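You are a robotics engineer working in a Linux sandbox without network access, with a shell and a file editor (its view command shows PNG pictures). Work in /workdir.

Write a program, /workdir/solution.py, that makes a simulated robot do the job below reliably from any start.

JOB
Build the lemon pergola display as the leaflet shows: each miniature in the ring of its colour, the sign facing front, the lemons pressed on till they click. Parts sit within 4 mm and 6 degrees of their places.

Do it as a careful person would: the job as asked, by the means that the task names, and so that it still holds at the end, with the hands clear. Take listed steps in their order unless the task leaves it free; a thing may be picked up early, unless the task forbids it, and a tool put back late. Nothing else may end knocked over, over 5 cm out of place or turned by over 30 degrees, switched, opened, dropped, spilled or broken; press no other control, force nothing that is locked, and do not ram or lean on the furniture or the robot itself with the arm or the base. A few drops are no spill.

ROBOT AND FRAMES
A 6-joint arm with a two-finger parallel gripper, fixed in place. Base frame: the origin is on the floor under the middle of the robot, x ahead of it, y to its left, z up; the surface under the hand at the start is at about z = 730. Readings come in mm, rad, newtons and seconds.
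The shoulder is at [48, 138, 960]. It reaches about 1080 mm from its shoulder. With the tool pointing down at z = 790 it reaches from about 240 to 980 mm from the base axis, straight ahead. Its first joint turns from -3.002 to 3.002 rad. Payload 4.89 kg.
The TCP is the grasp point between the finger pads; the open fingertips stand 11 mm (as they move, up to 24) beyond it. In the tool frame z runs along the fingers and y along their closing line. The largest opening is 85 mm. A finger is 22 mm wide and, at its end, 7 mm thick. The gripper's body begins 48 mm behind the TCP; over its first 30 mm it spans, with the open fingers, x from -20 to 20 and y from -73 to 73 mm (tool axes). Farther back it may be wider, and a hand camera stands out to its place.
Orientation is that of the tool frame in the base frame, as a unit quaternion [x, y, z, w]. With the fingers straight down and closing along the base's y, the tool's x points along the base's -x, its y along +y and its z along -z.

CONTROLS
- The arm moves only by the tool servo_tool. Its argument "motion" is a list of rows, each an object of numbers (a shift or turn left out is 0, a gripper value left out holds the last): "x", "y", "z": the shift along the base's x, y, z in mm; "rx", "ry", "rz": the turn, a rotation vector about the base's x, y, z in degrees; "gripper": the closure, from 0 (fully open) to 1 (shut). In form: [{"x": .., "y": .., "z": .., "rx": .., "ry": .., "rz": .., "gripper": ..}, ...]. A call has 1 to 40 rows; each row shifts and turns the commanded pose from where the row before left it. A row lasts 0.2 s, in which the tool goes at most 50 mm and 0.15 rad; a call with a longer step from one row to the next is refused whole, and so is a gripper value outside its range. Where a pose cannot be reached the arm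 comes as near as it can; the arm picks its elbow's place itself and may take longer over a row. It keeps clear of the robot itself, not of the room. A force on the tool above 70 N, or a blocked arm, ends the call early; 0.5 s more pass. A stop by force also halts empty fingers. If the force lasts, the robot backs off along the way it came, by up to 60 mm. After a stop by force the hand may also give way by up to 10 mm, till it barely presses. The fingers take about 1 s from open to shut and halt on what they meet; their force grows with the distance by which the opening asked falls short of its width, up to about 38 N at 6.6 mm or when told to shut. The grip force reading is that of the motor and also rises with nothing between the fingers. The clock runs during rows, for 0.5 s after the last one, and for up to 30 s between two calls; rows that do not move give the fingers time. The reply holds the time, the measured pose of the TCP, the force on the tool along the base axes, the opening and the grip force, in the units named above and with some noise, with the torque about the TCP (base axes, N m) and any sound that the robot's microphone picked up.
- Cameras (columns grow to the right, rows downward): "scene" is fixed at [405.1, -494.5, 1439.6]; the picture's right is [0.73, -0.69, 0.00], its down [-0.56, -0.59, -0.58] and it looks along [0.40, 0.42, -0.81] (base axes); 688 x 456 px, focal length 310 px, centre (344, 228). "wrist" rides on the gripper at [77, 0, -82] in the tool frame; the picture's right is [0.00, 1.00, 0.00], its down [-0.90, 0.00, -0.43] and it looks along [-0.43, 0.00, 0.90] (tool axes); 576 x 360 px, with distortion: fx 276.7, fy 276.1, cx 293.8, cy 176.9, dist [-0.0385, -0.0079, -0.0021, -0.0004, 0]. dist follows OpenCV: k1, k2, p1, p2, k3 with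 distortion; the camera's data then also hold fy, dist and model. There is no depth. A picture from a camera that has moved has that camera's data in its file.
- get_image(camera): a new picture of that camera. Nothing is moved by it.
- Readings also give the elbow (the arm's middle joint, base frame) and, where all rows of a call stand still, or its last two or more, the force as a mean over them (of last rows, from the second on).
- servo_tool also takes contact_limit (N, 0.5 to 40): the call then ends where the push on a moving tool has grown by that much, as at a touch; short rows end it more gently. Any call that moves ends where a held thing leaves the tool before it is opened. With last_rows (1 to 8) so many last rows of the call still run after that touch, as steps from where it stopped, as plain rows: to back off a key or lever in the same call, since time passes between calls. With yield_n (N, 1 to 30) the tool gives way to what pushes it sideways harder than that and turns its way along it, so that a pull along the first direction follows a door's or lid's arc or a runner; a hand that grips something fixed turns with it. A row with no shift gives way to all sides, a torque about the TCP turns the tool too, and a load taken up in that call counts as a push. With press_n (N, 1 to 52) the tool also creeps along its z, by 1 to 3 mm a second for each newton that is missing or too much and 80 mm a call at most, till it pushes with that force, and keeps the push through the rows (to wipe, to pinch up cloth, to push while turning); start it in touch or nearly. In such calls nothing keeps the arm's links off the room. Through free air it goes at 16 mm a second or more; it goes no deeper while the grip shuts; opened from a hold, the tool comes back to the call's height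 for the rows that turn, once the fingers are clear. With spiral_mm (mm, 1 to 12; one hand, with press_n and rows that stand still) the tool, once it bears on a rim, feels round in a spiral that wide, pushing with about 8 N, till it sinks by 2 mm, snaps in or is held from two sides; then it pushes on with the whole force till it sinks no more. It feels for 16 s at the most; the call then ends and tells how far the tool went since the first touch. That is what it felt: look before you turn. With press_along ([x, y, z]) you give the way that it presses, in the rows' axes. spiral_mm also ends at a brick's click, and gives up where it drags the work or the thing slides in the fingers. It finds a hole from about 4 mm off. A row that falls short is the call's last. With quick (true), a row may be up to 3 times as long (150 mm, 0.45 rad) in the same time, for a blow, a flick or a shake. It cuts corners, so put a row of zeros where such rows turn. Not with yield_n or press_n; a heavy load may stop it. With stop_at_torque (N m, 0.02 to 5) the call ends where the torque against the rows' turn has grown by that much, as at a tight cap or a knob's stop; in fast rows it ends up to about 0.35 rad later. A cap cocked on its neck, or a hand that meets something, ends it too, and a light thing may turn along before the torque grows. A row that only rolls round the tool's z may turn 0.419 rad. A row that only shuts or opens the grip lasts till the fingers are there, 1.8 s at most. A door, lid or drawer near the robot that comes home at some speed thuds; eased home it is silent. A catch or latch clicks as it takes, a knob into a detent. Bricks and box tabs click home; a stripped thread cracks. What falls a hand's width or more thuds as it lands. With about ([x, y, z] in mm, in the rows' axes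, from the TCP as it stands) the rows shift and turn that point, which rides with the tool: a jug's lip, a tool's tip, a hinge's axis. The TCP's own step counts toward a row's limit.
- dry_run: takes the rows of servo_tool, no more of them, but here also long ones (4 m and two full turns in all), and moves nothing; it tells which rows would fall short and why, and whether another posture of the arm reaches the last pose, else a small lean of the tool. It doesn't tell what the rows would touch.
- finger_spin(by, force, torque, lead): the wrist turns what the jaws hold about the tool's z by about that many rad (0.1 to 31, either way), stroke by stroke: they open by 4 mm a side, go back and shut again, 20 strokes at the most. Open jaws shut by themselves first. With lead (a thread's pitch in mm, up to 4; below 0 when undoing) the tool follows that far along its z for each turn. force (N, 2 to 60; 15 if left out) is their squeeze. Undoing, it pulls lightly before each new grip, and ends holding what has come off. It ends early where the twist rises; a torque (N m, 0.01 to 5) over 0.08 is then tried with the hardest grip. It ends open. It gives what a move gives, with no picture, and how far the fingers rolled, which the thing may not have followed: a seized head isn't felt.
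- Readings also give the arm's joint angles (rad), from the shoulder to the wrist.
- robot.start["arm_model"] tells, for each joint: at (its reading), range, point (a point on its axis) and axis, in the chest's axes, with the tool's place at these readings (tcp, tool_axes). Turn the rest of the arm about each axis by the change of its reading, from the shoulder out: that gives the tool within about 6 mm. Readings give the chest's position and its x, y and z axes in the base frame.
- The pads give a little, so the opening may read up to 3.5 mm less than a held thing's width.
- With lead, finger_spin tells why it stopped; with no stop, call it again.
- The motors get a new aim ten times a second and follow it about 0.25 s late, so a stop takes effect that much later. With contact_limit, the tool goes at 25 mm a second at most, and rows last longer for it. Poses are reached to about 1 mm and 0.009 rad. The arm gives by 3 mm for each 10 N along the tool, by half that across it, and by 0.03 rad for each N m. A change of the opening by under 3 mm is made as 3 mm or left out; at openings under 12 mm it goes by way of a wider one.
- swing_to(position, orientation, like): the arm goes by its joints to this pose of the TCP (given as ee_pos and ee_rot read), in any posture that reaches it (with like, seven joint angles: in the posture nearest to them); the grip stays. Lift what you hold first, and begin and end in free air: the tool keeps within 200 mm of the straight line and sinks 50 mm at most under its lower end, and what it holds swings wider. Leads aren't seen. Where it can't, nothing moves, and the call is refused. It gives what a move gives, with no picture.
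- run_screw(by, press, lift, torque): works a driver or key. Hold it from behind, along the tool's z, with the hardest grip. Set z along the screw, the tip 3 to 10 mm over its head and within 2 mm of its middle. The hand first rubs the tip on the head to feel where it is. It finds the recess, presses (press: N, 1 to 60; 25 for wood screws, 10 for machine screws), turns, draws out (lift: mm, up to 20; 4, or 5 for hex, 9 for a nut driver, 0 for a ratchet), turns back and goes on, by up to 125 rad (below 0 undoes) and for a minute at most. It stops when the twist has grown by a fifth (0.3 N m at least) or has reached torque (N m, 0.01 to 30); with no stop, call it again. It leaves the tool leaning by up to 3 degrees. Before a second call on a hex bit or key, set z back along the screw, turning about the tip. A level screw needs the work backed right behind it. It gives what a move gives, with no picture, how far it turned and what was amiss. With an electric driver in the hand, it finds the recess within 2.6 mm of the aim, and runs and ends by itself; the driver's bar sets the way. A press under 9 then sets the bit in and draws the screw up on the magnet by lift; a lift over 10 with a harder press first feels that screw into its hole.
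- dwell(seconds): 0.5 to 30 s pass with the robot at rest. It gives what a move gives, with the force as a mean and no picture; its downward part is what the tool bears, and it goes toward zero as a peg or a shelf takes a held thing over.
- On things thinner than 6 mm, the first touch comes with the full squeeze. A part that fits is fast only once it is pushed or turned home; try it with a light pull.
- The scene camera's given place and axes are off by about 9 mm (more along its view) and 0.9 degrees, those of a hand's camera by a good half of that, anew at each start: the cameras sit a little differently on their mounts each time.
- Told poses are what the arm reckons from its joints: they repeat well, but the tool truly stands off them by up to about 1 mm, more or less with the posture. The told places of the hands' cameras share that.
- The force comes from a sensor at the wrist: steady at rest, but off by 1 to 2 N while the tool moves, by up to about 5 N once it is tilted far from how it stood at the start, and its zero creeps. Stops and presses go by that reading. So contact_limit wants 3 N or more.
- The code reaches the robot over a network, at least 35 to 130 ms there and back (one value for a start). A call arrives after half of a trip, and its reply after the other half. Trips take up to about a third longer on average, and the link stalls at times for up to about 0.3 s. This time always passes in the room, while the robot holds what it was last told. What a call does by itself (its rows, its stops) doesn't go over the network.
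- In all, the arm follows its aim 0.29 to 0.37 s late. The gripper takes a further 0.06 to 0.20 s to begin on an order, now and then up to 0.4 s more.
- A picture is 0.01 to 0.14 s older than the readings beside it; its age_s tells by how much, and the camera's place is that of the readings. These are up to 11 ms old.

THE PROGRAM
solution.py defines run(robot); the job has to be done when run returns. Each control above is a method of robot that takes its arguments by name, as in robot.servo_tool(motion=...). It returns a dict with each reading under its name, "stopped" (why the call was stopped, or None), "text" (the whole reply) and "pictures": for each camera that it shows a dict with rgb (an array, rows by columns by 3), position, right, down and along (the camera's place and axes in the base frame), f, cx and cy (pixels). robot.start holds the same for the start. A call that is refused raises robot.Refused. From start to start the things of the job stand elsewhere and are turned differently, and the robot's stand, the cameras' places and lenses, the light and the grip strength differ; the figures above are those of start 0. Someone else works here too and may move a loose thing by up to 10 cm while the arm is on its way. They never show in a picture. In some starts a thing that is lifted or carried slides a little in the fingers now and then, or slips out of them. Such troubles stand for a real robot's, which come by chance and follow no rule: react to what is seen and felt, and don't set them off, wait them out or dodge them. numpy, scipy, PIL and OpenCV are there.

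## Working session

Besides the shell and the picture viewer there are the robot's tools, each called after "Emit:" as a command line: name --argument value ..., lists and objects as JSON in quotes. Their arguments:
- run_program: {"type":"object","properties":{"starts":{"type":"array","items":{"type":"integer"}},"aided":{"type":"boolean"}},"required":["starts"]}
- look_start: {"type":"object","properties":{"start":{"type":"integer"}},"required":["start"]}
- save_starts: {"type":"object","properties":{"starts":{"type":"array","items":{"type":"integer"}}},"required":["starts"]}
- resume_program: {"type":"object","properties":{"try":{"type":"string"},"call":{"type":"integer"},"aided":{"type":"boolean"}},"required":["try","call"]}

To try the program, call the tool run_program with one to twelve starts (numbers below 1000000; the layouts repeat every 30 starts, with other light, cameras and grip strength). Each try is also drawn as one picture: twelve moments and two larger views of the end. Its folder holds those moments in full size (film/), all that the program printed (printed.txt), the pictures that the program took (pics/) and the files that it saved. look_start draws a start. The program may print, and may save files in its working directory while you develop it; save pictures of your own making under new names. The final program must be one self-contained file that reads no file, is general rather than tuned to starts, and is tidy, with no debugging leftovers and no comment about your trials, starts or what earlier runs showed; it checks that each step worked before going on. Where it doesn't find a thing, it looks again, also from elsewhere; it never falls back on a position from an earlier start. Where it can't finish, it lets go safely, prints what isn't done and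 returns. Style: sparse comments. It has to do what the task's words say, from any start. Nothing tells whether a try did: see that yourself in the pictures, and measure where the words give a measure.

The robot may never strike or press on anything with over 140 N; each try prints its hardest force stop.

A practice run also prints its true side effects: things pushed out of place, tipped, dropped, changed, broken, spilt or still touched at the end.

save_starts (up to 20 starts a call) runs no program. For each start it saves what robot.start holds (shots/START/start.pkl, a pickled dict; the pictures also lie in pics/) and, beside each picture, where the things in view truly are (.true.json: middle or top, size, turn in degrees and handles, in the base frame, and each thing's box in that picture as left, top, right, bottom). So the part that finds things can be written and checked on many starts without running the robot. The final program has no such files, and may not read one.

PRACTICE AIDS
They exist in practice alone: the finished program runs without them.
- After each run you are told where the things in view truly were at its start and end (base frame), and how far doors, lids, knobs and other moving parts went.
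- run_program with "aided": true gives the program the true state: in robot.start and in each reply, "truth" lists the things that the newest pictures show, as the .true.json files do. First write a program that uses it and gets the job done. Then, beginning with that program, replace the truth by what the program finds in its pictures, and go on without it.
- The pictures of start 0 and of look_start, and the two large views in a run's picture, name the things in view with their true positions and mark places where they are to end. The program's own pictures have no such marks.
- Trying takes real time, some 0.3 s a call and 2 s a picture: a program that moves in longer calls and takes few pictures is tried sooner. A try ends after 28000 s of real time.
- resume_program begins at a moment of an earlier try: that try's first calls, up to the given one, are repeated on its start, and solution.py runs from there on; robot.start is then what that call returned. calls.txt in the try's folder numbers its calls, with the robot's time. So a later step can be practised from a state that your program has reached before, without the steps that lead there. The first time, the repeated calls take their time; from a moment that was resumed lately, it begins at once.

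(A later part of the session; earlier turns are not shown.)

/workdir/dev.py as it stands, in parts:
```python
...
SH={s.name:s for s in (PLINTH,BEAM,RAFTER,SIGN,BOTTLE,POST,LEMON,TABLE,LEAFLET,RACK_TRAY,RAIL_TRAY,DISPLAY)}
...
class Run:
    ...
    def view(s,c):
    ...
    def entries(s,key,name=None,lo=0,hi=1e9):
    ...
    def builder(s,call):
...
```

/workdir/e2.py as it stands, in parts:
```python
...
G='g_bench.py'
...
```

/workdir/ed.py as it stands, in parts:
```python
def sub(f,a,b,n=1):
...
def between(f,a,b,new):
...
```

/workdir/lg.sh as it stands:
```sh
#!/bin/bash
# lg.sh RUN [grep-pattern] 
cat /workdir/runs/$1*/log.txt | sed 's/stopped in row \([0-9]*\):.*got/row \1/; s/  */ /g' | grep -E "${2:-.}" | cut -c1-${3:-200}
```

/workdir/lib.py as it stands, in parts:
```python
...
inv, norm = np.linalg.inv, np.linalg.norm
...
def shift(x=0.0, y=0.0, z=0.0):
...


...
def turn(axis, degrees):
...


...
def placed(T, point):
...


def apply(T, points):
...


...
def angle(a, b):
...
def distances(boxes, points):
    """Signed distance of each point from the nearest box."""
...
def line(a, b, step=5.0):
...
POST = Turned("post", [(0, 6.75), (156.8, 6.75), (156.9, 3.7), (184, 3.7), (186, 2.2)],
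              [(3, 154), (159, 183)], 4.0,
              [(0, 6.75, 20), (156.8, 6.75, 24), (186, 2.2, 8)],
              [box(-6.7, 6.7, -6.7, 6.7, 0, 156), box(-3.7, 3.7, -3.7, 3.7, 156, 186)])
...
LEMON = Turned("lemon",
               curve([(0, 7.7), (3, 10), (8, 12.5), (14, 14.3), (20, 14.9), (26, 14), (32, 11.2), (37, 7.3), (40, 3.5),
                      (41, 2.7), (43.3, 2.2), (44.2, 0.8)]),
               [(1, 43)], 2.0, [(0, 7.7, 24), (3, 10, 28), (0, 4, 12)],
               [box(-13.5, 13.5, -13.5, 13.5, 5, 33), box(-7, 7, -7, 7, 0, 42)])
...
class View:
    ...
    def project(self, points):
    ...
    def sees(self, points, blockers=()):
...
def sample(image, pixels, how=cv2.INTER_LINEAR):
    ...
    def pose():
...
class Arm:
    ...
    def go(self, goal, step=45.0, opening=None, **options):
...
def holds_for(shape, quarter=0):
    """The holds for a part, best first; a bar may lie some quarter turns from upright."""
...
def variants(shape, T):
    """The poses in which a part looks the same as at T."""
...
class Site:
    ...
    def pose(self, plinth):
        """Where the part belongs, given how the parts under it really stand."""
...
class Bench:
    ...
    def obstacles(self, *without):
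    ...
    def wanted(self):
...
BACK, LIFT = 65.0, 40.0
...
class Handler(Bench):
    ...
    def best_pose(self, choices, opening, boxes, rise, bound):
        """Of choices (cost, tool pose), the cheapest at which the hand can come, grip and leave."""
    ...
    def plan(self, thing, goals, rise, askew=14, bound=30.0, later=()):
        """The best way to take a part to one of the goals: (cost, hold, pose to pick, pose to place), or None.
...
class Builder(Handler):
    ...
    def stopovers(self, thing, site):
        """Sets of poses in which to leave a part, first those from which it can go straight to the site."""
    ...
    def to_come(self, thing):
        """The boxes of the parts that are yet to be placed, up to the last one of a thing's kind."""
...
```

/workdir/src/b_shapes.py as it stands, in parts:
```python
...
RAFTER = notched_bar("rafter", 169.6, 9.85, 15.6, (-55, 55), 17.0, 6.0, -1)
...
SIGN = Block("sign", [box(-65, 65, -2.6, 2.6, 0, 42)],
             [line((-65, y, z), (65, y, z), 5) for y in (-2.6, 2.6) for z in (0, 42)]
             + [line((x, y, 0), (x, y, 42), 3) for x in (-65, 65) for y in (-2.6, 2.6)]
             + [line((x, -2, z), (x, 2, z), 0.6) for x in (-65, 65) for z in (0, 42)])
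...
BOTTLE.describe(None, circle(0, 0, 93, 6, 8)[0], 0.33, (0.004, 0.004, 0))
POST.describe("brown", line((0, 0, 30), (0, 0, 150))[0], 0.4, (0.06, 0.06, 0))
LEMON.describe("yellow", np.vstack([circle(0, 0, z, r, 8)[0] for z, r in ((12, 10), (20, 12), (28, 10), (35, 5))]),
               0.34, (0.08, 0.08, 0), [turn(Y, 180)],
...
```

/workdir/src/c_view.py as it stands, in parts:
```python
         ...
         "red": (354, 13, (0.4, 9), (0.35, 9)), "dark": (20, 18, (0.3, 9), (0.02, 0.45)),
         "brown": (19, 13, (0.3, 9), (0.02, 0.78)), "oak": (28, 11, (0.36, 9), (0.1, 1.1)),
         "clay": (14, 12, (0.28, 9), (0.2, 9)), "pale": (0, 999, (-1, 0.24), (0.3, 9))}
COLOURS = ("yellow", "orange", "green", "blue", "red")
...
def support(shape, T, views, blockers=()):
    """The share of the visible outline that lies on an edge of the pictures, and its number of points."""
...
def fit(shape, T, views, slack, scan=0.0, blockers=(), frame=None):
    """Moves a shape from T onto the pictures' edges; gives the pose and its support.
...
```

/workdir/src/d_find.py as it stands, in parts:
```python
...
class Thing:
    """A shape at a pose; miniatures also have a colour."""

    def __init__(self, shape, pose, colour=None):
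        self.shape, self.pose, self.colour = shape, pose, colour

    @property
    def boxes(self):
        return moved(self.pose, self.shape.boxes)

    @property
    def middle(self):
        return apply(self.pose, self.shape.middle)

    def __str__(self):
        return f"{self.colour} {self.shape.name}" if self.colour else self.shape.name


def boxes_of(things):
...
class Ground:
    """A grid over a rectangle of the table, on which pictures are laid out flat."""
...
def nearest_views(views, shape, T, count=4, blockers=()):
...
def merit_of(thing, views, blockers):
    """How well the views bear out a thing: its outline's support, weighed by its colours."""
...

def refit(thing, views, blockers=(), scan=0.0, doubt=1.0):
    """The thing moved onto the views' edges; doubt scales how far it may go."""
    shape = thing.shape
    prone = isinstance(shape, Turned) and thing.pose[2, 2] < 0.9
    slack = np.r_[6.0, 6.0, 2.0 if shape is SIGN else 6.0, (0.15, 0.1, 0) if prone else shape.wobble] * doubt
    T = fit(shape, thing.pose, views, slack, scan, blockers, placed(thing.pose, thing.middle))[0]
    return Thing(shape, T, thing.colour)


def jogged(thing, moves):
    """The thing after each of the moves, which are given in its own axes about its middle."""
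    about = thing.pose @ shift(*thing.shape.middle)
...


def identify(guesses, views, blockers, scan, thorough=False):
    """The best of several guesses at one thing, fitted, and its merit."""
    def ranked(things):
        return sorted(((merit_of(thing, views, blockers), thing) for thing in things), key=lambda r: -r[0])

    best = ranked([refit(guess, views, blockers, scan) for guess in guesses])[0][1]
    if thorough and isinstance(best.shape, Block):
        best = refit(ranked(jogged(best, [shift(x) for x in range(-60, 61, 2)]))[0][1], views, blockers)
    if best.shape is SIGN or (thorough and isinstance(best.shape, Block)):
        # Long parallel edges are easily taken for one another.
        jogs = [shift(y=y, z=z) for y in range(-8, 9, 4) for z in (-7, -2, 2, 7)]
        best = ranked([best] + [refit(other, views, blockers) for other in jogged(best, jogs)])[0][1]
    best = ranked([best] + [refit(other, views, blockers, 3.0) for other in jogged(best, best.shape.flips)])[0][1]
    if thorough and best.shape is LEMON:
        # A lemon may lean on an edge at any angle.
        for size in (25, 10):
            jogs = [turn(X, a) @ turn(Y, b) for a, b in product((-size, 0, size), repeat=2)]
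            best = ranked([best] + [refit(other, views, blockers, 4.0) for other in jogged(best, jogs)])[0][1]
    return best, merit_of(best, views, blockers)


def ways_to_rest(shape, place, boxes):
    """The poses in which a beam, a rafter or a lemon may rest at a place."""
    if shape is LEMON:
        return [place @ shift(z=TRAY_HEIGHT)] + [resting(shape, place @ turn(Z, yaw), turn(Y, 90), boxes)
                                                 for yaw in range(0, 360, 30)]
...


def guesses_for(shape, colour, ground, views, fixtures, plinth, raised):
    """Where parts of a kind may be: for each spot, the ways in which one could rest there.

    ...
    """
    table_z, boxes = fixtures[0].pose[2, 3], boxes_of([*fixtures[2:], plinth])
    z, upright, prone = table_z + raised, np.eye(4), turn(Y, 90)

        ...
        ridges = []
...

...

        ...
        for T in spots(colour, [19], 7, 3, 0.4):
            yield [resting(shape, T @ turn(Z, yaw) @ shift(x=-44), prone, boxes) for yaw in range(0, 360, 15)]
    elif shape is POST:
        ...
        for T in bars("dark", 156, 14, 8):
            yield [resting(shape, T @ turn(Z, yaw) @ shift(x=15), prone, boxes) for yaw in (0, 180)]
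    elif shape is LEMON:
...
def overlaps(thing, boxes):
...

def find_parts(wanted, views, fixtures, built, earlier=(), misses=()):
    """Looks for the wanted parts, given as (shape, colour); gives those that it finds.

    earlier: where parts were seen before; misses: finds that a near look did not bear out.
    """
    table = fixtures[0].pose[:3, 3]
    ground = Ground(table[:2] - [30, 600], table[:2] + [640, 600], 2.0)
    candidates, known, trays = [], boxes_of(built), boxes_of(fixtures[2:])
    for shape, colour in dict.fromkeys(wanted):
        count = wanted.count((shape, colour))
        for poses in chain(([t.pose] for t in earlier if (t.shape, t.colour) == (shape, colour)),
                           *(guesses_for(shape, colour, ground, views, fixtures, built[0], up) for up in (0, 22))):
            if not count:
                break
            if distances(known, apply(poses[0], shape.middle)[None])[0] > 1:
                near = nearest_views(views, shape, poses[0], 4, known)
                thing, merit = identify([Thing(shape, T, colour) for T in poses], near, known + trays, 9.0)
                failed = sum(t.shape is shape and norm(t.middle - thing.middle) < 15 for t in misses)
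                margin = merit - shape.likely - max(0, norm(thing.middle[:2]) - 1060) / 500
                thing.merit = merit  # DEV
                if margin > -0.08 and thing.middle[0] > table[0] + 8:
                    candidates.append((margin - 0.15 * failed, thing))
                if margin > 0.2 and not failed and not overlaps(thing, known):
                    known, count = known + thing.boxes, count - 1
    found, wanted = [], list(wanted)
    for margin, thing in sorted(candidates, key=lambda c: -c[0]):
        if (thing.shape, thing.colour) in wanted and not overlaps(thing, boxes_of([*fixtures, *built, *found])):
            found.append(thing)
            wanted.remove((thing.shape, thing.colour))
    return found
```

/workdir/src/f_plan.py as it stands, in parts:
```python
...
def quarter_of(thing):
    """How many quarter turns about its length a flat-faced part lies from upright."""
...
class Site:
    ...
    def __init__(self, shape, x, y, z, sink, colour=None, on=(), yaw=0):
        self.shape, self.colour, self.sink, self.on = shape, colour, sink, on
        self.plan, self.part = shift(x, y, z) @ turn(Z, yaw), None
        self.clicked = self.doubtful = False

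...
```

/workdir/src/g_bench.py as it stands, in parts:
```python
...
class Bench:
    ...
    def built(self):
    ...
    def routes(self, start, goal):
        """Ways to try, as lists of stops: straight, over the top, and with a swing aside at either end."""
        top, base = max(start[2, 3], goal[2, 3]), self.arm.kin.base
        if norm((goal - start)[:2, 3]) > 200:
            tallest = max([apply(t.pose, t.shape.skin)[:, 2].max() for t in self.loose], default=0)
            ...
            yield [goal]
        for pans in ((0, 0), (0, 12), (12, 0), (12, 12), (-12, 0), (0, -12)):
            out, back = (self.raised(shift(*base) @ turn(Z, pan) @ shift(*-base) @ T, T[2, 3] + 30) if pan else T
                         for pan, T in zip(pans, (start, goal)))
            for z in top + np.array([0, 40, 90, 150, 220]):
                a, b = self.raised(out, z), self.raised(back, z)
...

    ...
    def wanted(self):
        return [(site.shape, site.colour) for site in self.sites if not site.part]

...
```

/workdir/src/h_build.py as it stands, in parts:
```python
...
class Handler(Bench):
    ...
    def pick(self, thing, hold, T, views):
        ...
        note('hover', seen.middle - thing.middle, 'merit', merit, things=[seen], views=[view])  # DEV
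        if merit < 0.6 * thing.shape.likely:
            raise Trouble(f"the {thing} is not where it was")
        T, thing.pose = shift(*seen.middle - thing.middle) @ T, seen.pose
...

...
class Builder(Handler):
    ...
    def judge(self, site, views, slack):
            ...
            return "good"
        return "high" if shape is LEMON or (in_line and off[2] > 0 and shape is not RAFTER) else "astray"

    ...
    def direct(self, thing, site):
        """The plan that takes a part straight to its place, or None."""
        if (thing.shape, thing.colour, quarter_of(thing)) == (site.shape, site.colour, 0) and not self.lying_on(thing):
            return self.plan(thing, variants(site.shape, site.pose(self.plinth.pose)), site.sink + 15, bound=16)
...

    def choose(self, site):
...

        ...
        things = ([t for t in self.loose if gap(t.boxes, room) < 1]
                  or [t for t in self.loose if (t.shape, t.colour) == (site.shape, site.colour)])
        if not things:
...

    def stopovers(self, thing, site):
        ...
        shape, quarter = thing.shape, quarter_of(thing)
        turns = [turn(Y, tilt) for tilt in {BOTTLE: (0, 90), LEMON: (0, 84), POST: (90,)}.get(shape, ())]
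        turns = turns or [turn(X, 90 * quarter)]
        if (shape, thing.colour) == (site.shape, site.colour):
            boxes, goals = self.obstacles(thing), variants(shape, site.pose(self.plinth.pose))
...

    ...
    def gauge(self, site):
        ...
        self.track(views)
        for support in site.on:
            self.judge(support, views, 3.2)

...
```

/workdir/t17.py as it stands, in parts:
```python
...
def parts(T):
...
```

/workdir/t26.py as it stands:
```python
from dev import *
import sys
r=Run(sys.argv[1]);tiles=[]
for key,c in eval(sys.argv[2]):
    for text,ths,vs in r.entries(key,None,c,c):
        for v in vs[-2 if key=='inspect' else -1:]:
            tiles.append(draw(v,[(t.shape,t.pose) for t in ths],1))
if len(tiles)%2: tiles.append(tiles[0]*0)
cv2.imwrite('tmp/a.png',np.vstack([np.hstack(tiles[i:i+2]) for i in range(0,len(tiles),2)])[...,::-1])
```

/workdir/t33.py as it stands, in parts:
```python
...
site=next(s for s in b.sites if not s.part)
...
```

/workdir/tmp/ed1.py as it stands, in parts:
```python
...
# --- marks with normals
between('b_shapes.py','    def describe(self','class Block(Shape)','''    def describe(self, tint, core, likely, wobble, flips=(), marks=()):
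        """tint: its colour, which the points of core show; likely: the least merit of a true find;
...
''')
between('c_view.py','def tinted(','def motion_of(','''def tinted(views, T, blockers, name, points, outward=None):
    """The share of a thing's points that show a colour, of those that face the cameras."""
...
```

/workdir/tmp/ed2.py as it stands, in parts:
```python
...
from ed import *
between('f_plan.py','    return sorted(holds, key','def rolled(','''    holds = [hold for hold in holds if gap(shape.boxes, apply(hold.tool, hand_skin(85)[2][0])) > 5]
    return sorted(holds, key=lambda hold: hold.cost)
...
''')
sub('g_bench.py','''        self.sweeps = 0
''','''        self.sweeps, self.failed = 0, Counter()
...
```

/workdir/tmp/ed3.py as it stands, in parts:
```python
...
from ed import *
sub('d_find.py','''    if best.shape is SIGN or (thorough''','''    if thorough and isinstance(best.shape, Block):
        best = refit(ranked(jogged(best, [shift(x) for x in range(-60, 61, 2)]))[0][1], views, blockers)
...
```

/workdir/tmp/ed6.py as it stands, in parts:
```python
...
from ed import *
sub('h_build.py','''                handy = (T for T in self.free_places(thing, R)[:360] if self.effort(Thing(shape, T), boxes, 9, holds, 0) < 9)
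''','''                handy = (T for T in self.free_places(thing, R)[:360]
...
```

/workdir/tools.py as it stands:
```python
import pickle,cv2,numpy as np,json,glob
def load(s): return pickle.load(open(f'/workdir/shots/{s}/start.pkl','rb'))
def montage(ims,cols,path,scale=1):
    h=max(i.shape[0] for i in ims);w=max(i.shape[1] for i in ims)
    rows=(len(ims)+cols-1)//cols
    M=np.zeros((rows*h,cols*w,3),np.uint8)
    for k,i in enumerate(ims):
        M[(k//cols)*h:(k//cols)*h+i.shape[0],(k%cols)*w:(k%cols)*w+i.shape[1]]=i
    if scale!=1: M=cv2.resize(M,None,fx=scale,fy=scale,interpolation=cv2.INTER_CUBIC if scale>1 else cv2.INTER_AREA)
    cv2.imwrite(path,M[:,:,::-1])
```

```bash
cd /workdir && ./lg.sh 027_start13 '.' 200 | awk '$1>=545 && $1<=720' | grep -v -E 'track|in hand|checkpoint|creep|lowered|shut|hover' | head -50; cat t31.py
```

```text
 549 1017.1 measure lemon [0.9 -0.2 0.3] 1.35 merit 0.54
 553 1021.8 measure beam [0.6 -0.4 -0.5] 0.27 merit 0.81
 557 1027.5 inspect lemon [601.0 209.4 743.5] [0.1 0.2 -0.3] tilt 102.73 merit 0.71
 557 1027.5 stage lemon 3.84 tilts 14.73 21.00 open 44 [-16.4 0.0 15.6] to [646.8 573.1 762.3]
 571 1069.0 set down -1.05
 577 1079.4 measure beam [0.8 -0.3 -0.2] 0.21 merit 0.78
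 581 1086.8 inspect lemon [658.1 578.3 744.8] [4.9 1.0 -0.8] tilt 103.30 merit 0.77
 581 1086.8 stage lemon 1.86 tilts 13.30 6.00 open 44 [-17.0 0.0 20.0] to [709.7 438.0 771.2]
 597 1128.6 set down -0.94
 603 1138.2 measure beam [0.5 -0.2 0.0] 0.65 merit 0.84
 607 1144.6 inspect lemon [718.2 440.9 752.4] [5.6 1.6 -1.2] tilt 102.80 merit 0.71
 607 1144.6 stage lemon 1.81 tilts 12.80 6.00 open 44 [-17.0 0.0 20.0] to [744.6 402.9 771.2]
 619 1180.9 set down -1.15
 625 1190.4 measure beam [0.9 -0.2 -0.2] 0.09 merit 0.81
 629 1195.8 inspect lemon [751.5 410.9 752.4] [2.3 5.4 -0.9] tilt 102.38 merit 0.71
 629 1195.8 stage lemon 1.78 tilts 12.38 6.00 open 44 [-17.0 0.0 20.0] to [685.5 575.3 763.3]
 645 1237.8 set down -1.34
 651 1248.7 measure beam [0.8 -0.1 0.0] 0.22 merit 0.81
 655 1254.8 inspect lemon [692.1 579.8 744.2] [3.6 2.7 -1.1] tilt 102.91 merit 0.69
 655 1254.8 stage lemon 2.39 tilts 2.09 21.00 open 44 [-16.4 0.0 15.6] to [739.8 439.9 770.1]
 671 1297.0 set down -0.70
 677 1306.7 measure beam [0.6 -0.2 0.0] 0.28 merit 0.79
 681 1312.2 inspect lemon [752.1 450.5 752.0] [4.3 10.1 -1.8] tilt 102.66 merit 0.71
 681 1312.2 stage lemon 1.79 tilts 12.66 6.00 open 44 [-17.0 0.0 20.0] to [685.5 575.3 763.3]
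 694 1351.5 set down -1.42
 700 1361.0 measure beam [0.8 -0.4 -0.3] 0.26 merit 0.78
 704 1368.0 inspect lemon [691.7 574.8 744.9] [2.6 -2.6 -0.3] tilt 85.00 merit 0.68
 704 1368.0 plan 7.80 tilts 10.00 75.00 open 44 [-16.4 0.0 24.4]
 720 1398.0 SOUND heard: snap
 720 1398.0 pushed high -0.50 [-0.9 0.3] [1.3 -0.8 -1.7] [-0.1 -0.1 0.0]
from dev import *
import sys
for spec in sys.argv[1].split():
    name,ck=spec.split(':');r=Run(name);ck=max(c for c in r.d['ck'] if c<=int(ck));b=r.builder(ck);site=next(s for s in b.sites if not s.part)
    for t in b.loose:
        if t.shape is not site.shape: continue
        t0=time.time();p=b.staging(t,site);out=f'{name} {ck} {t.middle} {t.pose[:3,2]} {time.time()-t0:.0f}s '
        if p:
            c,h,pick,place=p;goal=place@inv(h.tool);out+=f'cost {c:.1f} tilts {angle(pick[:3,2],-Z):.0f} {angle(place[:3,2],-Z):.0f} to {goal[:3,3]} {goal[:3,2]}'
            if True:
                old=t.pose;t.pose=goal;d=b.direct(t,site);out+=f' direct {d and round(d[0],1)}';t.pose=old
        print(out,flush=True)
```

```bash
cd /workdir && cat > t34.py <<'E'
from dev import *
import sys
name,ck=sys.argv[1].split(':');r=Run(name);ck=max(c for c in r.d['ck'] if c<=int(ck));b=r.builder(ck);site=next(s for s in b.sites if not s.part)
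t=[t for t in b.loose if t.shape is site.shape][0]
t.pose=[ths for text,ths,vs in r.entries('inspect',None,ck,ck+12)][0][0].pose
print(site,site.pose(b.plinth.pose)[:3,3],t.middle,t.pose[:3,2])
boxes=b.obstacles(t);goals=variants(LEMON,site.pose(b.plinth.pose))
for h in holds_for(LEMON):
    if h.cost<3:
        c,T=b.best_pose([(0,G@h.tool) for G in goals],h.opening,boxes,28,30)
        c2,T2=b.best_pose([(0,G@h.tool) for G in variants(LEMON,t.pose)],h.opening,boxes,40,30)
        print(round(h.cost,2),round(np.degrees(np.arctan2(h.tool[0,2],-h.tool[2,2]))),'place',round(c,1),'pick',round(c2,1))
for goals in b.stopovers(t,site):
    g=list(islice(goals,96));p=b.plan(t,g,LIFT,35,later=b.to_come(t));print(len(g),g and g[0][:3,2],p and (p[0],angle(p[2][:3,2],-Z),angle(p[3][:3,2],-Z)))
E
python3 t34.py 027_start13:603; cat runs/02*/log.txt | grep 'inspect lemon' | sed 's/.*tilt //' | awk '{print int($1/3)*3}' | sort -n | uniq -c | tr '\n' ';'
```

```text
lemon at (110, 55) on the plinth [655.66 167.36 909.21] [718.16 440.87 752.38] [ 0.79  0.58 -0.22]
0.0 0 place 0.0 pick 30
0.25 15 place 0.3 pick 30
0.5 30 place 1.0 pick 30
0.75 45 place 2.3 pick 30
0.95 -15 place 0.3 pick 30
1.0 60 place 4.0 pick 30
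1.2 -30 place 1.0 pick 30
1.25 75 place 6.3 pick 30
1.45 -45 place 2.3 pick 30
1.5 90 place 30 pick 0.2
1.7 -60 place 4.1 pick 30
1.75 105 place 30 pick 0.0
1.95 -75 place 6.7 pick 30
2.0 120 place 30 pick 0.4
2.2 -90 place 30 pick 3.6
2.25 135 place 30 pick 30
2.45 -105 place 30 pick 3.4
2.7 -120 place 30 pick 3.8
2.95 -135 place 30 pick 30
96 [ 0. -0.  1.] None
96 [-0.   -0.99  0.1 ] (np.float64(1.7603607642237589), np.float64(12.795052134705092), np.float64(6.00000649696882))
96 [ 0. -0.  1.] None
96 [-0.   -0.99  0.1 ] (np.float64(1.7603607642237589), np.float64(12.795052134705092), np.float64(6.00000649696882))
      3 0;      2 3;      1 27;      1 54;      2 57;      1 72;      1 75;      2 78;      5 81;     70 84;      1 87;      2 90;      2 96;     10 99;     52 102;      1 105;      1 117;
```

```bash
cd /workdir && ./lg.sh 027_start11 '.' 200 | awk '$1>=20 && $1<=440' | grep -E 'post|TROUBLE|stage|hemmed|set down|surveyed' | head -40; python3 - <<'E'
from dev import *
r=Run('027_start11')
for c in sorted(r.d['ck']):
    if 250<c<440:
        b=r.d['ck'][c]
        print(c,[ (apply(T,SH[n].middle).round().tolist(),T[:3,2].round(1).tolist()) for n,T,_ in b['loose'] if n=='post' and T[2,2]<.9])
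E
python3 t26.py 027_start11 "[('inspect',328),('inspect',359)]"
```

```text
 29 34.1 hemmed in lemon [804.7 338.4 753.6] 16.76
 29 34.1 hemmed in lemon [592.0 435.3 741.4] 16.68
 33 70.2 stage lemon 27.01 tilts 33.46 75.52 open 39 [-18.8 1.3 27.0] to [602.3 519.2 757.1]
 49 101.0 set down 0.73
 51 104.5 hemmed in lemon [804.7 338.4 753.6] 16.77
 77 152.4 hemmed in lemon [804.7 338.4 753.6] 16.83
 103 197.9 hemmed in lemon [804.7 338.4 753.6] 16.86
 129 238.6 hemmed in lemon [804.7 338.4 753.6] 16.86
 152 282.1 hemmed in lemon [804.7 338.4 753.6] 16.86
 160 302.6 inspect post [848.2 353.3 831.4] [0.4 -0.4 0.0] tilt 0.20 merit 0.82
 160 302.6 stage post 7.25 tilts 30.18 60.00 open 28 [-17.1 0.0 129.6] to [864.6 1.0 754.0]
 174 331.8 set down -0.18
 176 335.2 hemmed in lemon [804.8 338.4 753.2] 16.76
 180 346.2 stage lemon 17.11 tilts 3.59 6.00 open 53 [-17.8 0.0 22.1] to [758.3 529.2 764.8]
 195 384.0 set down -1.08
 248 478.3 inspect post [848.4 285.4 831.4] [0.1 0.1 -0.4] tilt 0.11 merit 0.83
 269 518.6 measure post [0.0 -0.6 0.4] 0.27 merit 0.84
 273 526.7 inspect post [848.1 217.4 831.3] [-0.2 -0.1 -0.1] tilt 0.08 merit 0.82
 295 561.7 measure post [0.3 -0.2 0.4] 0.11 merit 0.81
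 299 570.0 inspect post [847.9 421.6 831.4] [-0.4 0.3 0.1] tilt 0.09 merit 0.80
 321 606.5 measure post [-0.3 -0.2 0.5] 0.09 merit 0.82
 325 614.2 inspect post [861.1 39.0 741.9] [-4.3 1.2 5.0] tilt 86.00 merit 0.58
 328 620.4 TROUBLE the post is not where it was
 352 645.7 surveyed 11 11 [-0.1 -0.2 -0.1]
 356 665.6 inspect post [861.6 38.4 736.8] [-0.2 0.2 0.4] tilt 89.48 merit 0.67
 359 670.4 TROUBLE the post is not where it was
 383 696.9 surveyed 11 11 [0.2 0.1 -0.0]
 387 713.8 inspect post [861.3 38.5 736.8] [-0.3 0.1 0.2] tilt 89.50 merit 0.66
 394 729.4 TROUBLE the arm was stopped on its way (stopped in row 8: the held thing left the tool; the commanded pose is now the measured one)
 418 752.8 surveyed 11 11 [-0.1 -0.1 -0.0]
 422 772.7 inspect post [874.0 -61.7 736.9] [-0.2 0.1 0.6] tilt 89.40 merit 0.73
269 [([865.0, 38.0, 737.0], [0.0, -1.0, -0.0])]
295 [([865.0, 38.0, 737.0], [0.0, -1.0, -0.0])]
321 [([865.0, 38.0, 737.0], [0.0, -1.0, -0.0])]
352 [([862.0, 38.0, 736.0], [0.0, -1.0, 0.0])]
383 [([862.0, 38.0, 737.0], [0.0, -1.0, 0.0])]
418 [([874.0, -62.0, 736.0], [0.1, -1.0, 0.0])]Traceback (most recent call last):
  File "/workdir/t26.py", line 9, in <module>
    cv2.imwrite('tmp/a.png',np.vstack([np.hstack(tiles[i:i+2]) for i in range(0,len(tiles),2)])[...,::-1])
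                            ~~~~~~~~~^^^^^^^^^^^^^^^^^^^^^^^^^^^^^^^^^^^^^^^^^^^^^^^^^^^^^^^^^^
    return _nx.concatenate(arrs, 0, dtype=dtype, casting=casting)
           ~~~~~~~~~~~~~~~^^^^^^^^^^^^^^^^^^^^^^^^^^^^^^^^^^^^^^^
ValueError: need at least one array to concatenate
```

View /workdir/tmp/a.png

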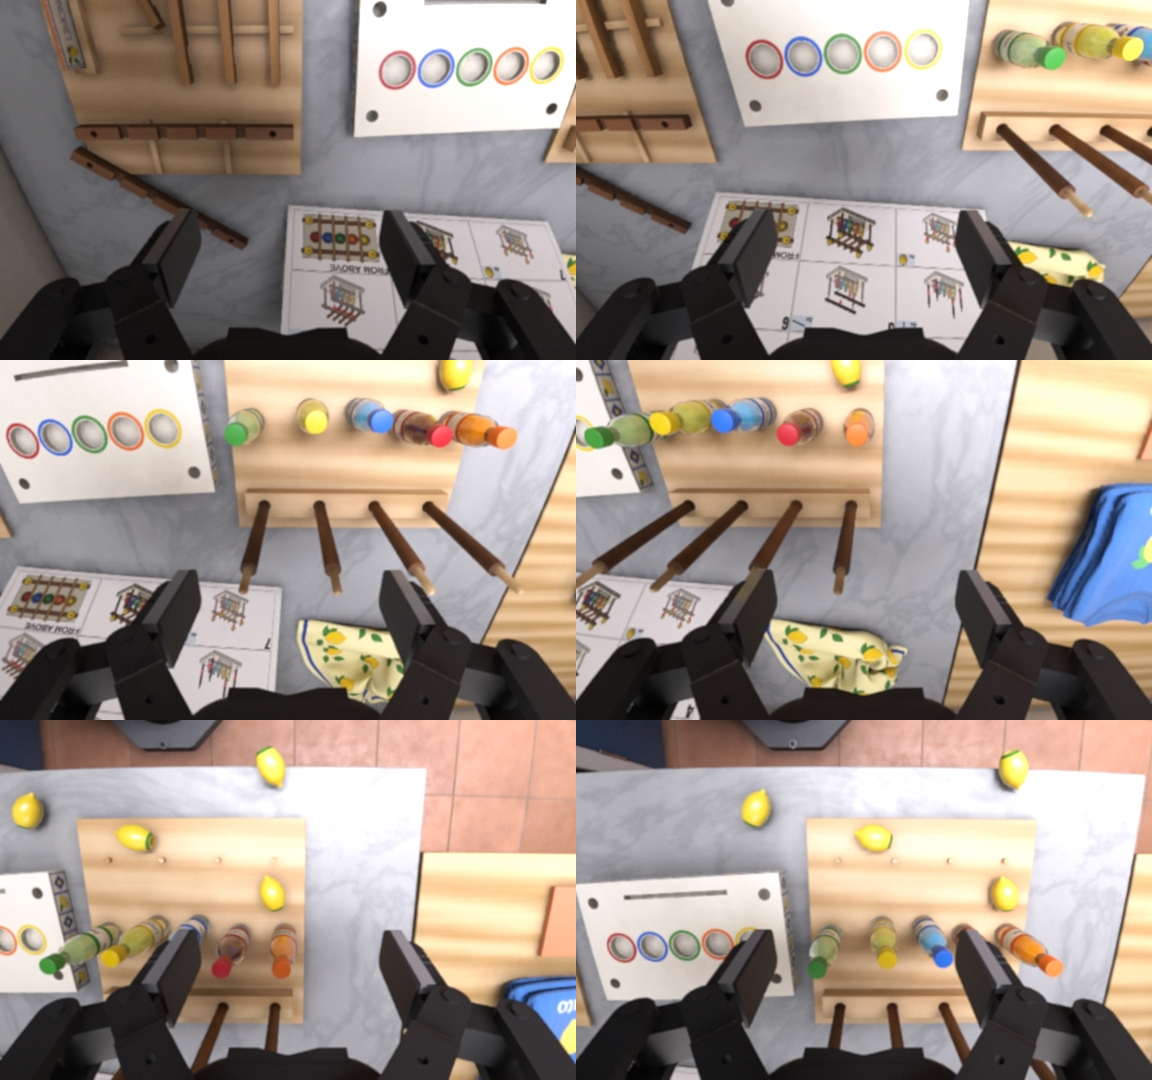

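```bash
cd /workdir && ./lg.sh 027_start11 'hover' | awk '$1>320 && $1<440'; python3 t26.py 027_start11 "[('inspect',325),('hover',328),('hover',359)]"
```

```text
 328 620.4 hover [0.3 -0.0 -1.5] merit 0.22
 359 670.4 hover [-0.1 -0.0 0.2] merit 0.07
 390 719.9 hover [0.0 -0.0 -0.0] merit 0.47
 425 777.9 hover [-0.1 -0.0 0.1] merit 0.75
```

View /workdir/tmp/a.png

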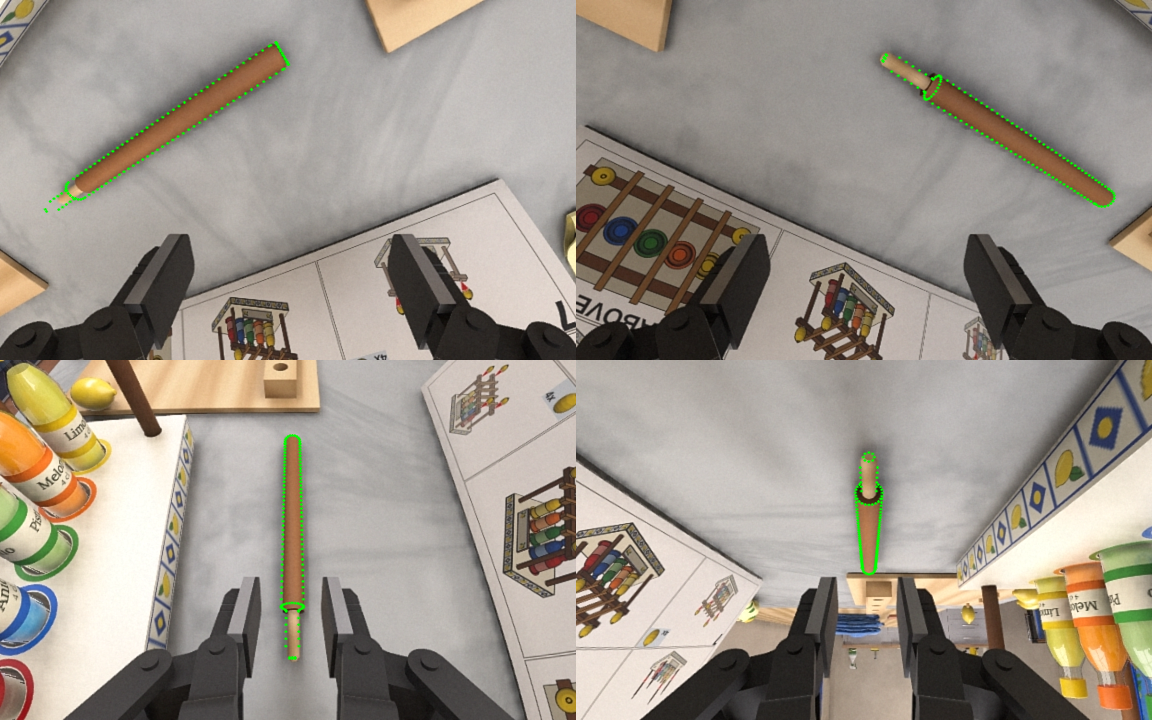

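```bash
cd /workdir && grep -l "left the tool" runs/0*/log.txt | while read f; do echo -n "$f: "; grep -E "inspect|left the tool" $f | grep -v TROUBLE | grep -B1 "left the tool" | sed 's/stopped in row \([0-9]*\): the held[^[]*/row \1 /' | cut -c1-80 | tr '\n' '|'; echo; done; grep -H "inspect lemon" runs/02[5-7]*/log.txt | awk '$NF<0.5' | cut -c1-140
python3 - <<'E'
from dev import *
def hsv(v,P):
    s=v.sees(P); 
    return np.median(sample(v.hsv,v.project(P)[None])[0][s],0) if s.any() else None
for name in ['027_start11','027_start17','027_start13','027_start15','025_start10','025_start12']:
    r=Run(name)
    for key in ('inspect','hover'):
        E=list(r.entries(key,'post'))
        E=[e for e in E if e[1][0].pose[2,2]<.9][:3] or E[:1]
        for text,ths,vs in E:
            T=ths[0].pose;v=vs[-1]
            print(name,text[:22],text[-5:],hsv(v,apply(T,POST.core)),hsv(v,apply(T,line((0,0,162),(0,0,183),3)[0])))
E
```

```text
runs/013_start2/log.txt:  219  368.0 inspect post [820.1 323.9 831.7] [0.6 0.2 0.1] tilt 0.02 merit 0.81| 226  383.7 STOP row 17 [0.1 -0.8 -0.4]|
runs/020_start8/log.txt:   79  139.6 inspect green miniature [584.5 216.0 789.3] [-0.4 -0.2 0.2] tilt 0.1|  85  153.1 STOP row 7 [0.1 0.3 0.2]|
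runs/021_start0/log.txt:  239  440.6 inspect post [751.7 249.8 831.1] [0.2 -0.2 -0.2] tilt 0.23 merit 0.8| 246  457.1 STOP row 5 [-0.4 0.1 -0.3] [220.6 309.1 -31.5] [stopped in row 5: th|
runs/022_start6/log.txt:  387  698.2 inspect rafter [642.1 -552.9 737.8] [-0.2 -0.1 0.3] tilt 1.30 merit | 394  716.4 STOP row 22 [0.5 0.4 0.1] [91.4 -270.8 0.1] [heard: thud stopped in |--| 426  781.2 inspect rafter [589.9 -432.1 747.2] [-0.2 1.2 1.6] tilt 2.83 merit 0| 433  796.4 STOP row 5 [0.6 0.5 0.0] [-10.6 -879.5 -32.6] [stopped in row 5: the|
runs/024_start6/log.txt:  596 1146.7 inspect rafter [784.1 -392.7 742.3] [-0.1 -0.1 -0.1] tilt 91.74 meri| 603 1171.6 STOP row 5 [0.5 0.7 0.3] [234.6 -487.2 -133.6] [heard: thud stopped |
runs/027_start11/log.txt:  387  713.8 inspect post [861.3 38.5 736.8] [-0.3 0.1 0.2] tilt 89.50 merit 0.66| 394  729.4 STOP row 8 [3.3 -4.0 -1.6] [71.9 85.8 -169.5] [heard: thud stopped i|
runs/027_start17/log.txt:  315  591.6 inspect post [785.9 305.7 831.1] [-0.5 -0.5 -0.0] tilt 0.20 merit 0.| 322  606.7 STOP row 16 [0.3 -1.3 0.5] [115.9 286.5 0.9] [heard: thud stopped in|
runs/027_start14/log.txt: 625 1186.6 inspect lemon [568.2 426.8 751.5] [-0.6 0.2 -0.2] tilt 3.23 merit 0.47
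runs/027_start16/log.txt: 341  597.6 inspect lemon [987.1 324.0 745.1] [2.8 -0.5 -1.6] tilt 96.87 merit 0.36
runs/027_start16/log.txt: 687 1188.3 inspect lemon [1012.0 446.0 770.8] [2.5 -1.3 -4.9] tilt 27.23 merit 0.38
runs/027_start16/log.txt: 739 1275.9 inspect lemon [1036.5 457.9 739.9] [1.8 12.0 -4.6] tilt 54.70 merit 0.14
027_start11  325  614.2 inspect po  0.58 [23.67  0.49  0.65] [33.28  0.35  0.79]
027_start11  356  665.6 inspect po  0.67 [23.9   0.48  0.66] [33.63  0.36  0.81]
027_start11  387  713.8 inspect po  0.66 [23.54  0.48  0.68] [33.14  0.34  0.83]
027_start11  328  620.4 hover [0.3  0.22 [24.12  0.47  0.79] [32.91  0.34  0.84]
027_start11  359  670.4 hover [-0.  0.07 [24.04  0.47  0.85] [33.42  0.35  0.84]
027_start11  390  719.9 hover [0.0  0.47 [24.    0.47  0.77] [33.22  0.38  0.76]
027_start17  373  710.0 inspect po  0.55 [19.37  0.42  0.43] [30.16  0.41  0.59]
027_start17  404  765.4 inspect po  0.71 [21.14  0.46  0.65] [224.87   0.1    0.65]
027_start17  546  962.0 inspect po  0.65 [21.4   0.46  0.7 ] [222.16   0.1    0.69]
027_start17  376  715.2 hover [-0.  0.20 [19.1   0.41  0.39] [29.85  0.4   0.43]
027_start17  407  770.9 hover [0.1  0.64 [21.26  0.47  0.66] [223.02   0.09   0.6 ]
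027_start17  549  967.9 hover [-0.  0.64 [22.08  0.5   0.63] [225.16   0.1    0.6 ]
027_start13  189  359.4 inspect po  0.79 [22.42  0.64  0.42] [28.78  0.48  0.5 ]
027_start13  192  368.9 hover [-0.  0.79 [21.76  0.6   0.45] [29.11  0.47  0.59]
027_start15  181  339.2 inspect po  0.80 [23.96  0.62  0.4 ] [31.81  0.41  0.61]
027_start15  184  343.2 hover [-0.  0.79 [22.82  0.55  0.41] [30.36  0.44  0.6 ]
025_start10  178  315.1 inspect po  0.79 [25.01  0.55  0.4 ] [34.18  0.37  0.74]
025_start10  181  321.8 hover [-0.  0.78 [23.44  0.55  0.41] [30.71  0.41  0.58]
025_start12  192  362.5 inspect po  0.77 [24.22  0.58  0.47] [32.44  0.4   0.79]
025_start12  195  373.2 hover [-0.  0.75 [23.08  0.58  0.31] [30.6   0.46  0.42]
```

```bash
cd /workdir && cp -r src src_bak4 && python3 - <<'E'
from ed import *
sub('c_view.py','''"brown": (19, 13, (0.3, 9), (0.02, 0.78)), "oak": (28, 11, (0.36, 9), (0.1, 1.1)),
         "clay": (14, 12, (0.28, 9), (0.2, 9)), "pale": (0, 999, (-1, 0.24), (0.3, 9))}''',
'''"brown": (19, 13, (0.3, 9), (0.02, 0.83)), "oak": (28, 11, (0.36, 9), (0.1, 1.1)),
         "pine": (33, 8, (0.24, 0.58), (0.35, 9)), "clay": (14, 12, (0.28, 9), (0.2, 9)),
         "pale": (0, 999, (-1, 0.24), (0.3, 9))}''')
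sub('b_shapes.py','''0.4, (0.06, 0.06, 0))
''','''0.45, (0.06, 0.06, 0), [shift(z=-29.2) @ turn(Y, 180)],
              [(0.15, "pine", line((0, 0, 161), (0, 0, 184), 3)[0])])
''')
between('d_find.py','def refit(','def jogged(','''def prone(thing):
    return isinstance(thing.shape, Turned) and thing.pose[2, 2] < 0.9


def refit(thing, views, blockers=(), scan=0.0, doubt=1.0):
    """The thing moved onto the views' edges; doubt scales how far it may go."""
    shape = thing.shape
    slack = np.r_[6.0, 6.0, 2.0 if shape is SIGN else 6.0, (0.15, 0.1, 0) if prone(thing) else shape.wobble] * doubt
    T = fit(shape, thing.pose, views, slack, scan, blockers, placed(thing.pose, thing.middle))[0]
    return Thing(shape, T, thing.colour)


''')
between('d_find.py','def identify(','def ways_to_rest(','''def identify(guesses, views, blockers, scan, thorough=False):
    """The best of several guesses at one thing, fitted, and its merit."""
    def best_of(things):
        return max(things, key=lambda thing: merit_of(thing, views, blockers))

    def bettered(thing, moves, reach=0.0):
        return best_of([thing] + [refit(other, views, blockers, reach) for other in jogged(thing, moves)])

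    best = best_of(refit(guess, views, blockers, scan) for guess in guesses)
    shape = best.shape
    if shape is SIGN or (thorough and (isinstance(shape, Block) or (shape is POST and prone(best)))):
        # Long parallel edges are easily taken for one another.
        along, up = (Z, X) if shape is POST else (X, Z)
        if thorough:
            best = refit(best_of(jogged(best, [shift(*d * along) for d in range(-60, 61, 2)])), views, blockers)
        best = bettered(best, [shift(*y * Y + z * up) for y in range(-8, 9, 4) for z in (-7, -2, 2, 7)])
    best = bettered(best, shape.flips, 3.0)
    if thorough and shape is LEMON:
        # A lemon may lean on an edge at any angle.
        for size in (25, 10):
            best = bettered(best, [turn(X, a) @ turn(Y, b) for a, b in product((-size, 0, size), repeat=2)], 4.0)
    return best, merit_of(best, views, blockers)


''')
import re
s=open('src/d_find.py').read()
i=s.index('def find_parts(')
s=s[:i]+'''def find_parts(wanted, views, fixtures, built, earlier=(), misses=()):
    """Looks for the wanted parts, given as (shape, colour); gives those that it finds.

    earlier: where parts were seen before; misses: finds that a near look did not bear out.
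    """
    def refuted(thing):
        return sum(t.shape is thing.shape and norm(t.middle - thing.middle) < 15 for t in misses)

    def guesses():
        yield from ((thing.kind, [thing.pose]) for thing in earlier)
        for kind, raised in product(dict.fromkeys(wanted), (0, 22)):
            if sought[kind]:
                yield from ((kind, poses) for poses in guesses_for(*kind, ground, views, fixtures, built[0], raised))

    table = fixtures[0].pose[:3, 3]
    ground = Ground(table[:2] - [30, 600], table[:2] + [640, 600], 2.0)
    sought, known, trays = Counter(wanted), boxes_of(built), boxes_of(fixtures[2:])
    candidates = [(-0.05, thing) for thing in earlier if not refuted(thing)]
    for (shape, colour), poses in guesses():
        if sought[shape, colour] and distances(known, apply(poses[0], shape.middle)[None])[0] > 1:
            near = nearest_views(views, shape, poses[0], 4, known)
            thing, merit = identify([Thing(shape, T, colour) for T in poses], near, known + trays, 9.0)
            # The floor in front of the table and the things at its back have the colours of the parts.
            depth = thing.middle[0] - table[0]
            margin = merit - shape.likely - np.interp(depth, (-6, -2, 8, 440, 560), (1, 0.1, 0, 0, 0.2))
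            thing.merit = merit  # DEV
            if margin > -0.08:
                candidates.append((margin - 0.15 * refuted(thing), thing))
            if margin > 0.2 and not refuted(thing) and not overlaps(thing, known):
                known = known + thing.boxes
                sought[shape, colour] -= 1
    found, sought = [], Counter(wanted)
    for _, thing in sorted(candidates, key=lambda c: -c[0]):
        if sought[thing.kind] and not overlaps(thing, boxes_of([*fixtures, *built, *found])):
            found.append(thing)
            sought[thing.kind] -= 1
    return found
'''
open('src/d_find.py','w').write(s)
sub('d_find.py','''    @property
    def boxes(self):''','''    @property
    def kind(self):
        return self.shape, self.colour

    @property
    def boxes(self):''')
sub('d_find.py','''    z, upright, prone = table_z + raised, np.eye(4), turn(Y, 90)''','''    z, upright, lying = table_z + raised, np.eye(4), turn(Y, 90)''')
sub('d_find.py','shift(x=-44), prone, boxes)','shift(x=-44), lying, boxes)')
sub('d_find.py','shift(x=15), prone, boxes)','shift(x=15), lying, boxes)')
sub('f_plan.py','''        self.plan, self.part = shift''','''        self.kind, self.plan, self.part = (shape, colour), shift''')
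sub('f_plan.py','(shape, colour), shift(x, y, z) @ turn(Z, yaw), None','(shape, colour), shift(x, y, z) @ turn(Z, yaw), None')
sub('g_bench.py','[(site.shape, site.colour) for site','[site.kind for site')
sub('h_build.py','if (thing.shape, thing.colour, quarter_of(thing)) == (site.shape, site.colour, 0) and not','if thing.kind == site.kind and not quarter_of(thing) and not')
sub('h_build.py','if (t.shape, t.colour) == (site.shape, site.colour)]','if t.kind == site.kind]')
sub('h_build.py','if (shape, thing.colour) == (site.shape, site.colour):','if thing.kind == site.kind:')
sub('h_build.py','LEMON: (0, 84)','LEMON: (0, 103)')
sub('h_build.py','''        if merit < 0.6 * thing.shape.likely:
''','''        if merit < 0.6 * thing.shape.likely and support(seen.shape, seen.pose, [view], blockers)[0] < 0.5:
''')
sub('h_build.py','''(in_line and off[2] > 0 and shape is not RAFTER)''','''(in_line and askew < 3 and off[2] > 0 and shape is not RAFTER)''')
between('g_bench.py','        for pans in','            for z in top','''        for asides in [(0, 0), (0, 1), (1, 0), (1, 1), (2, 0), (0, 2), (3, 0), (0, 3)]:
            out, back = map(aside, (start, goal), asides)
''')
sub('g_bench.py','''        top, base = max(start[2, 3], goal[2, 3]), self.arm.kin.base
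''','''        def aside(T, way):
            pan, inward = [(0, 0), (12, 0), (0, 0.1), (-12, 0)][way]
            P = shift(*base) @ turn(Z, pan) @ shift(*-base - inward * (T[:3, 3] - base) * [1, 1, 0]) @ T
            return self.raised(P, T[2, 3] + 30) if way else T

        top, base = max(start[2, 3], goal[2, 3]), self.arm.kin.base
''')
E
cat t7.py; cat par.sh; nproc; python3 t33.py | sed -n 4,44p | head -3; python3 t34.py 027_start13:603 | tail -4
```

```text
from dev import *
import sys,lib

WANT=[(BOTTLE,c) for c in COLOURS]+[(POST,None)]*4+[(SIGN,None)]+[(BEAM,None)]*2+[(LEMON,None)]*4+[(RAFTER,None)]*4
for s in eval(sys.argv[1]):
    t0=time.time();vs,P,tr=survey(s)
    fx=find_fixtures(vs,P[:3,3],730.)
    F=find_parts(WANT,vs,fx,[Thing(PLINTH,P)])
    out=f'{s} n={len(F)} {time.time()-t0:.0f}s ';last=None
    for f in sorted(F,key=lambda f:f.shape.name):
        t=min(tr,key=lambda t:norm(t['centre']-f.middle));d=norm(t['centre']-f.middle)
        if f.shape is not last: out+=' |'+f.shape.name[:3];last=f.shape
        out+=f' {f.merit:.2f}'
        if f.shape in(LEMON,SIGN): out+=f'(z{f.middle[2]:.0f},{angle(f.pose[:3,2],Z):.0f})'
        else: 
            if d>2 or abs(angle(f.pose[:3,2],Z)-t['tilt'])>3: out+=f"(d{d:.0f},{angle(f.pose[:3,2],Z):.0f}/{t['tilt']})"
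    print(out,flush=True)
    pickle.dump([(f.shape.name,f.pose,f.colour) for f in list(fx)+F],open(f'tmp/F{s}.pkl','wb'))
export OMP_NUM_THREADS=1 OPENBLAS_NUM_THREADS=1
python3 -c "import dev"
python3 $1 "$2" $4 > tmp/o1 2>&1 & (sleep 1; python3 $1 "$3" $4 >tmp/o2 2>&1); wait; cat tmp/o1 tmp/o2
2
[([840.0, -353.0, 969.0], np.float64(-2.4)), ([603.0, 21.0, 969.0], np.float64(19.2))]
[([840.0, -353.0, 969.0], np.float64(-2.4)), ([395.0, 24.0, 969.0], np.float64(19.2)), ([603.0, 21.0, 969.0], np.float64(20.2))]
[([827.0, -347.0, 1009.0], np.float64(-2.7)), ([603.0, 21.0, 1009.0], 34.0), ([603.0, 21.0, 969.0], np.float64(20.2))]
96 [ 0. -0.  1.] None
96 [ 0.    0.97 -0.22] (np.float64(1.8344760886656362), np.float64(2.204947865294897), np.float64(1.9999987977932743))
96 [ 0. -0.  1.] None
96 [-0.   -0.97 -0.22] (np.float64(1.801428628833208), np.float64(2.204947865294897), np.float64(2.0000064969753475))
```

```bash
cd /workdir && sed -i 's/for support in site.on:/for below in site.on:/; s/self.judge(support, views, 3.2)/self.judge(below, views, 3.2)/' src/h_build.py && cat > t35.py <<'E'
from dev import *
import sys
for spec in sys.argv[1].split():
    name,_,ck=spec.partition(':');r=Run(name);cks=sorted(r.d['ck']);t0=time.time()
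    if not ck:
        b=r.builder(cks[0]);vs=[r.view(k) for k in sorted(r.d['shots']) if k<=cks[0]];early=[]
    else:
        b=r.builder(int(ck));vs=list(r.entries('surveyed',None,int(ck),int(ck)))[0][2];early=r.builder(max(c for c in cks if c<int(ck))).loose
    F=find_parts(b.wanted(),vs,b.fixtures,b.built(),early);out=f'{spec} {len(F)}/{len(b.wanted())} {time.time()-t0:.0f}s'
    for f in F:
        o=[t for t in b.loose if t.kind==f.kind and norm(t.middle-f.middle)<6 and angle(t.pose[:3,2],f.pose[:3,2])<30]
        m=getattr(f,'merit',-1)
        if not o or m<f.shape.likely+.08: out+=f"\n    {'' if o else 'NEW '}{f} {f.middle.round()} {f.pose[:3,2]} {m:.2f}"
    for t in b.loose:
        if not [f for f in F if t.kind==f.kind and norm(t.middle-f.middle)<6 and angle(t.pose[:3,2],f.pose[:3,2])<30]: out+=f'\n    GONE {t} {t.middle.round()} {t.pose[:3,2]}'
    print(out,flush=True)
E
ls runs | grep -E '^02[2-7]' | tr '\n' ' '; bash par.sh t35.py "027_start16 027_start17:346 027_start17:400 027_start11 027_start13 027_start11:418" "027_start17 027_start14 027_start15 025_start10 025_start12"
```

```text
022_start0 022_start1 022_start6 022_start7 022_start9 023_start0 024_start6 025_start10 025_start11 025_start12 025_start13 025_start14 026_start10 027_start11 027_start13 027_start14 027_start15 027_start16 027_start17 027_start16 20/20 50s
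    NEW lemon [456. 420. 747.] [0.98 0.21 0.02] 0.52
    GONE lemon [981. 323. 754.] [0.98 0.2  0.01]
027_start17:346 11/12 23s
027_start17:400 11/11 11s
    NEW post [706.  49. 763.] [-0.69 -0.66  0.28] 0.81
    GONE post [729.  71. 754.] [ 0.69  0.66 -0.29]
027_start11 20/20 37s
027_start13 20/20 24s
027_start11:418 11/11 7s
027_start17 19/20 40s
027_start14 20/20 21s
027_start15 20/20 32s
025_start10 20/20 22s
025_start12 20/20 21s
```

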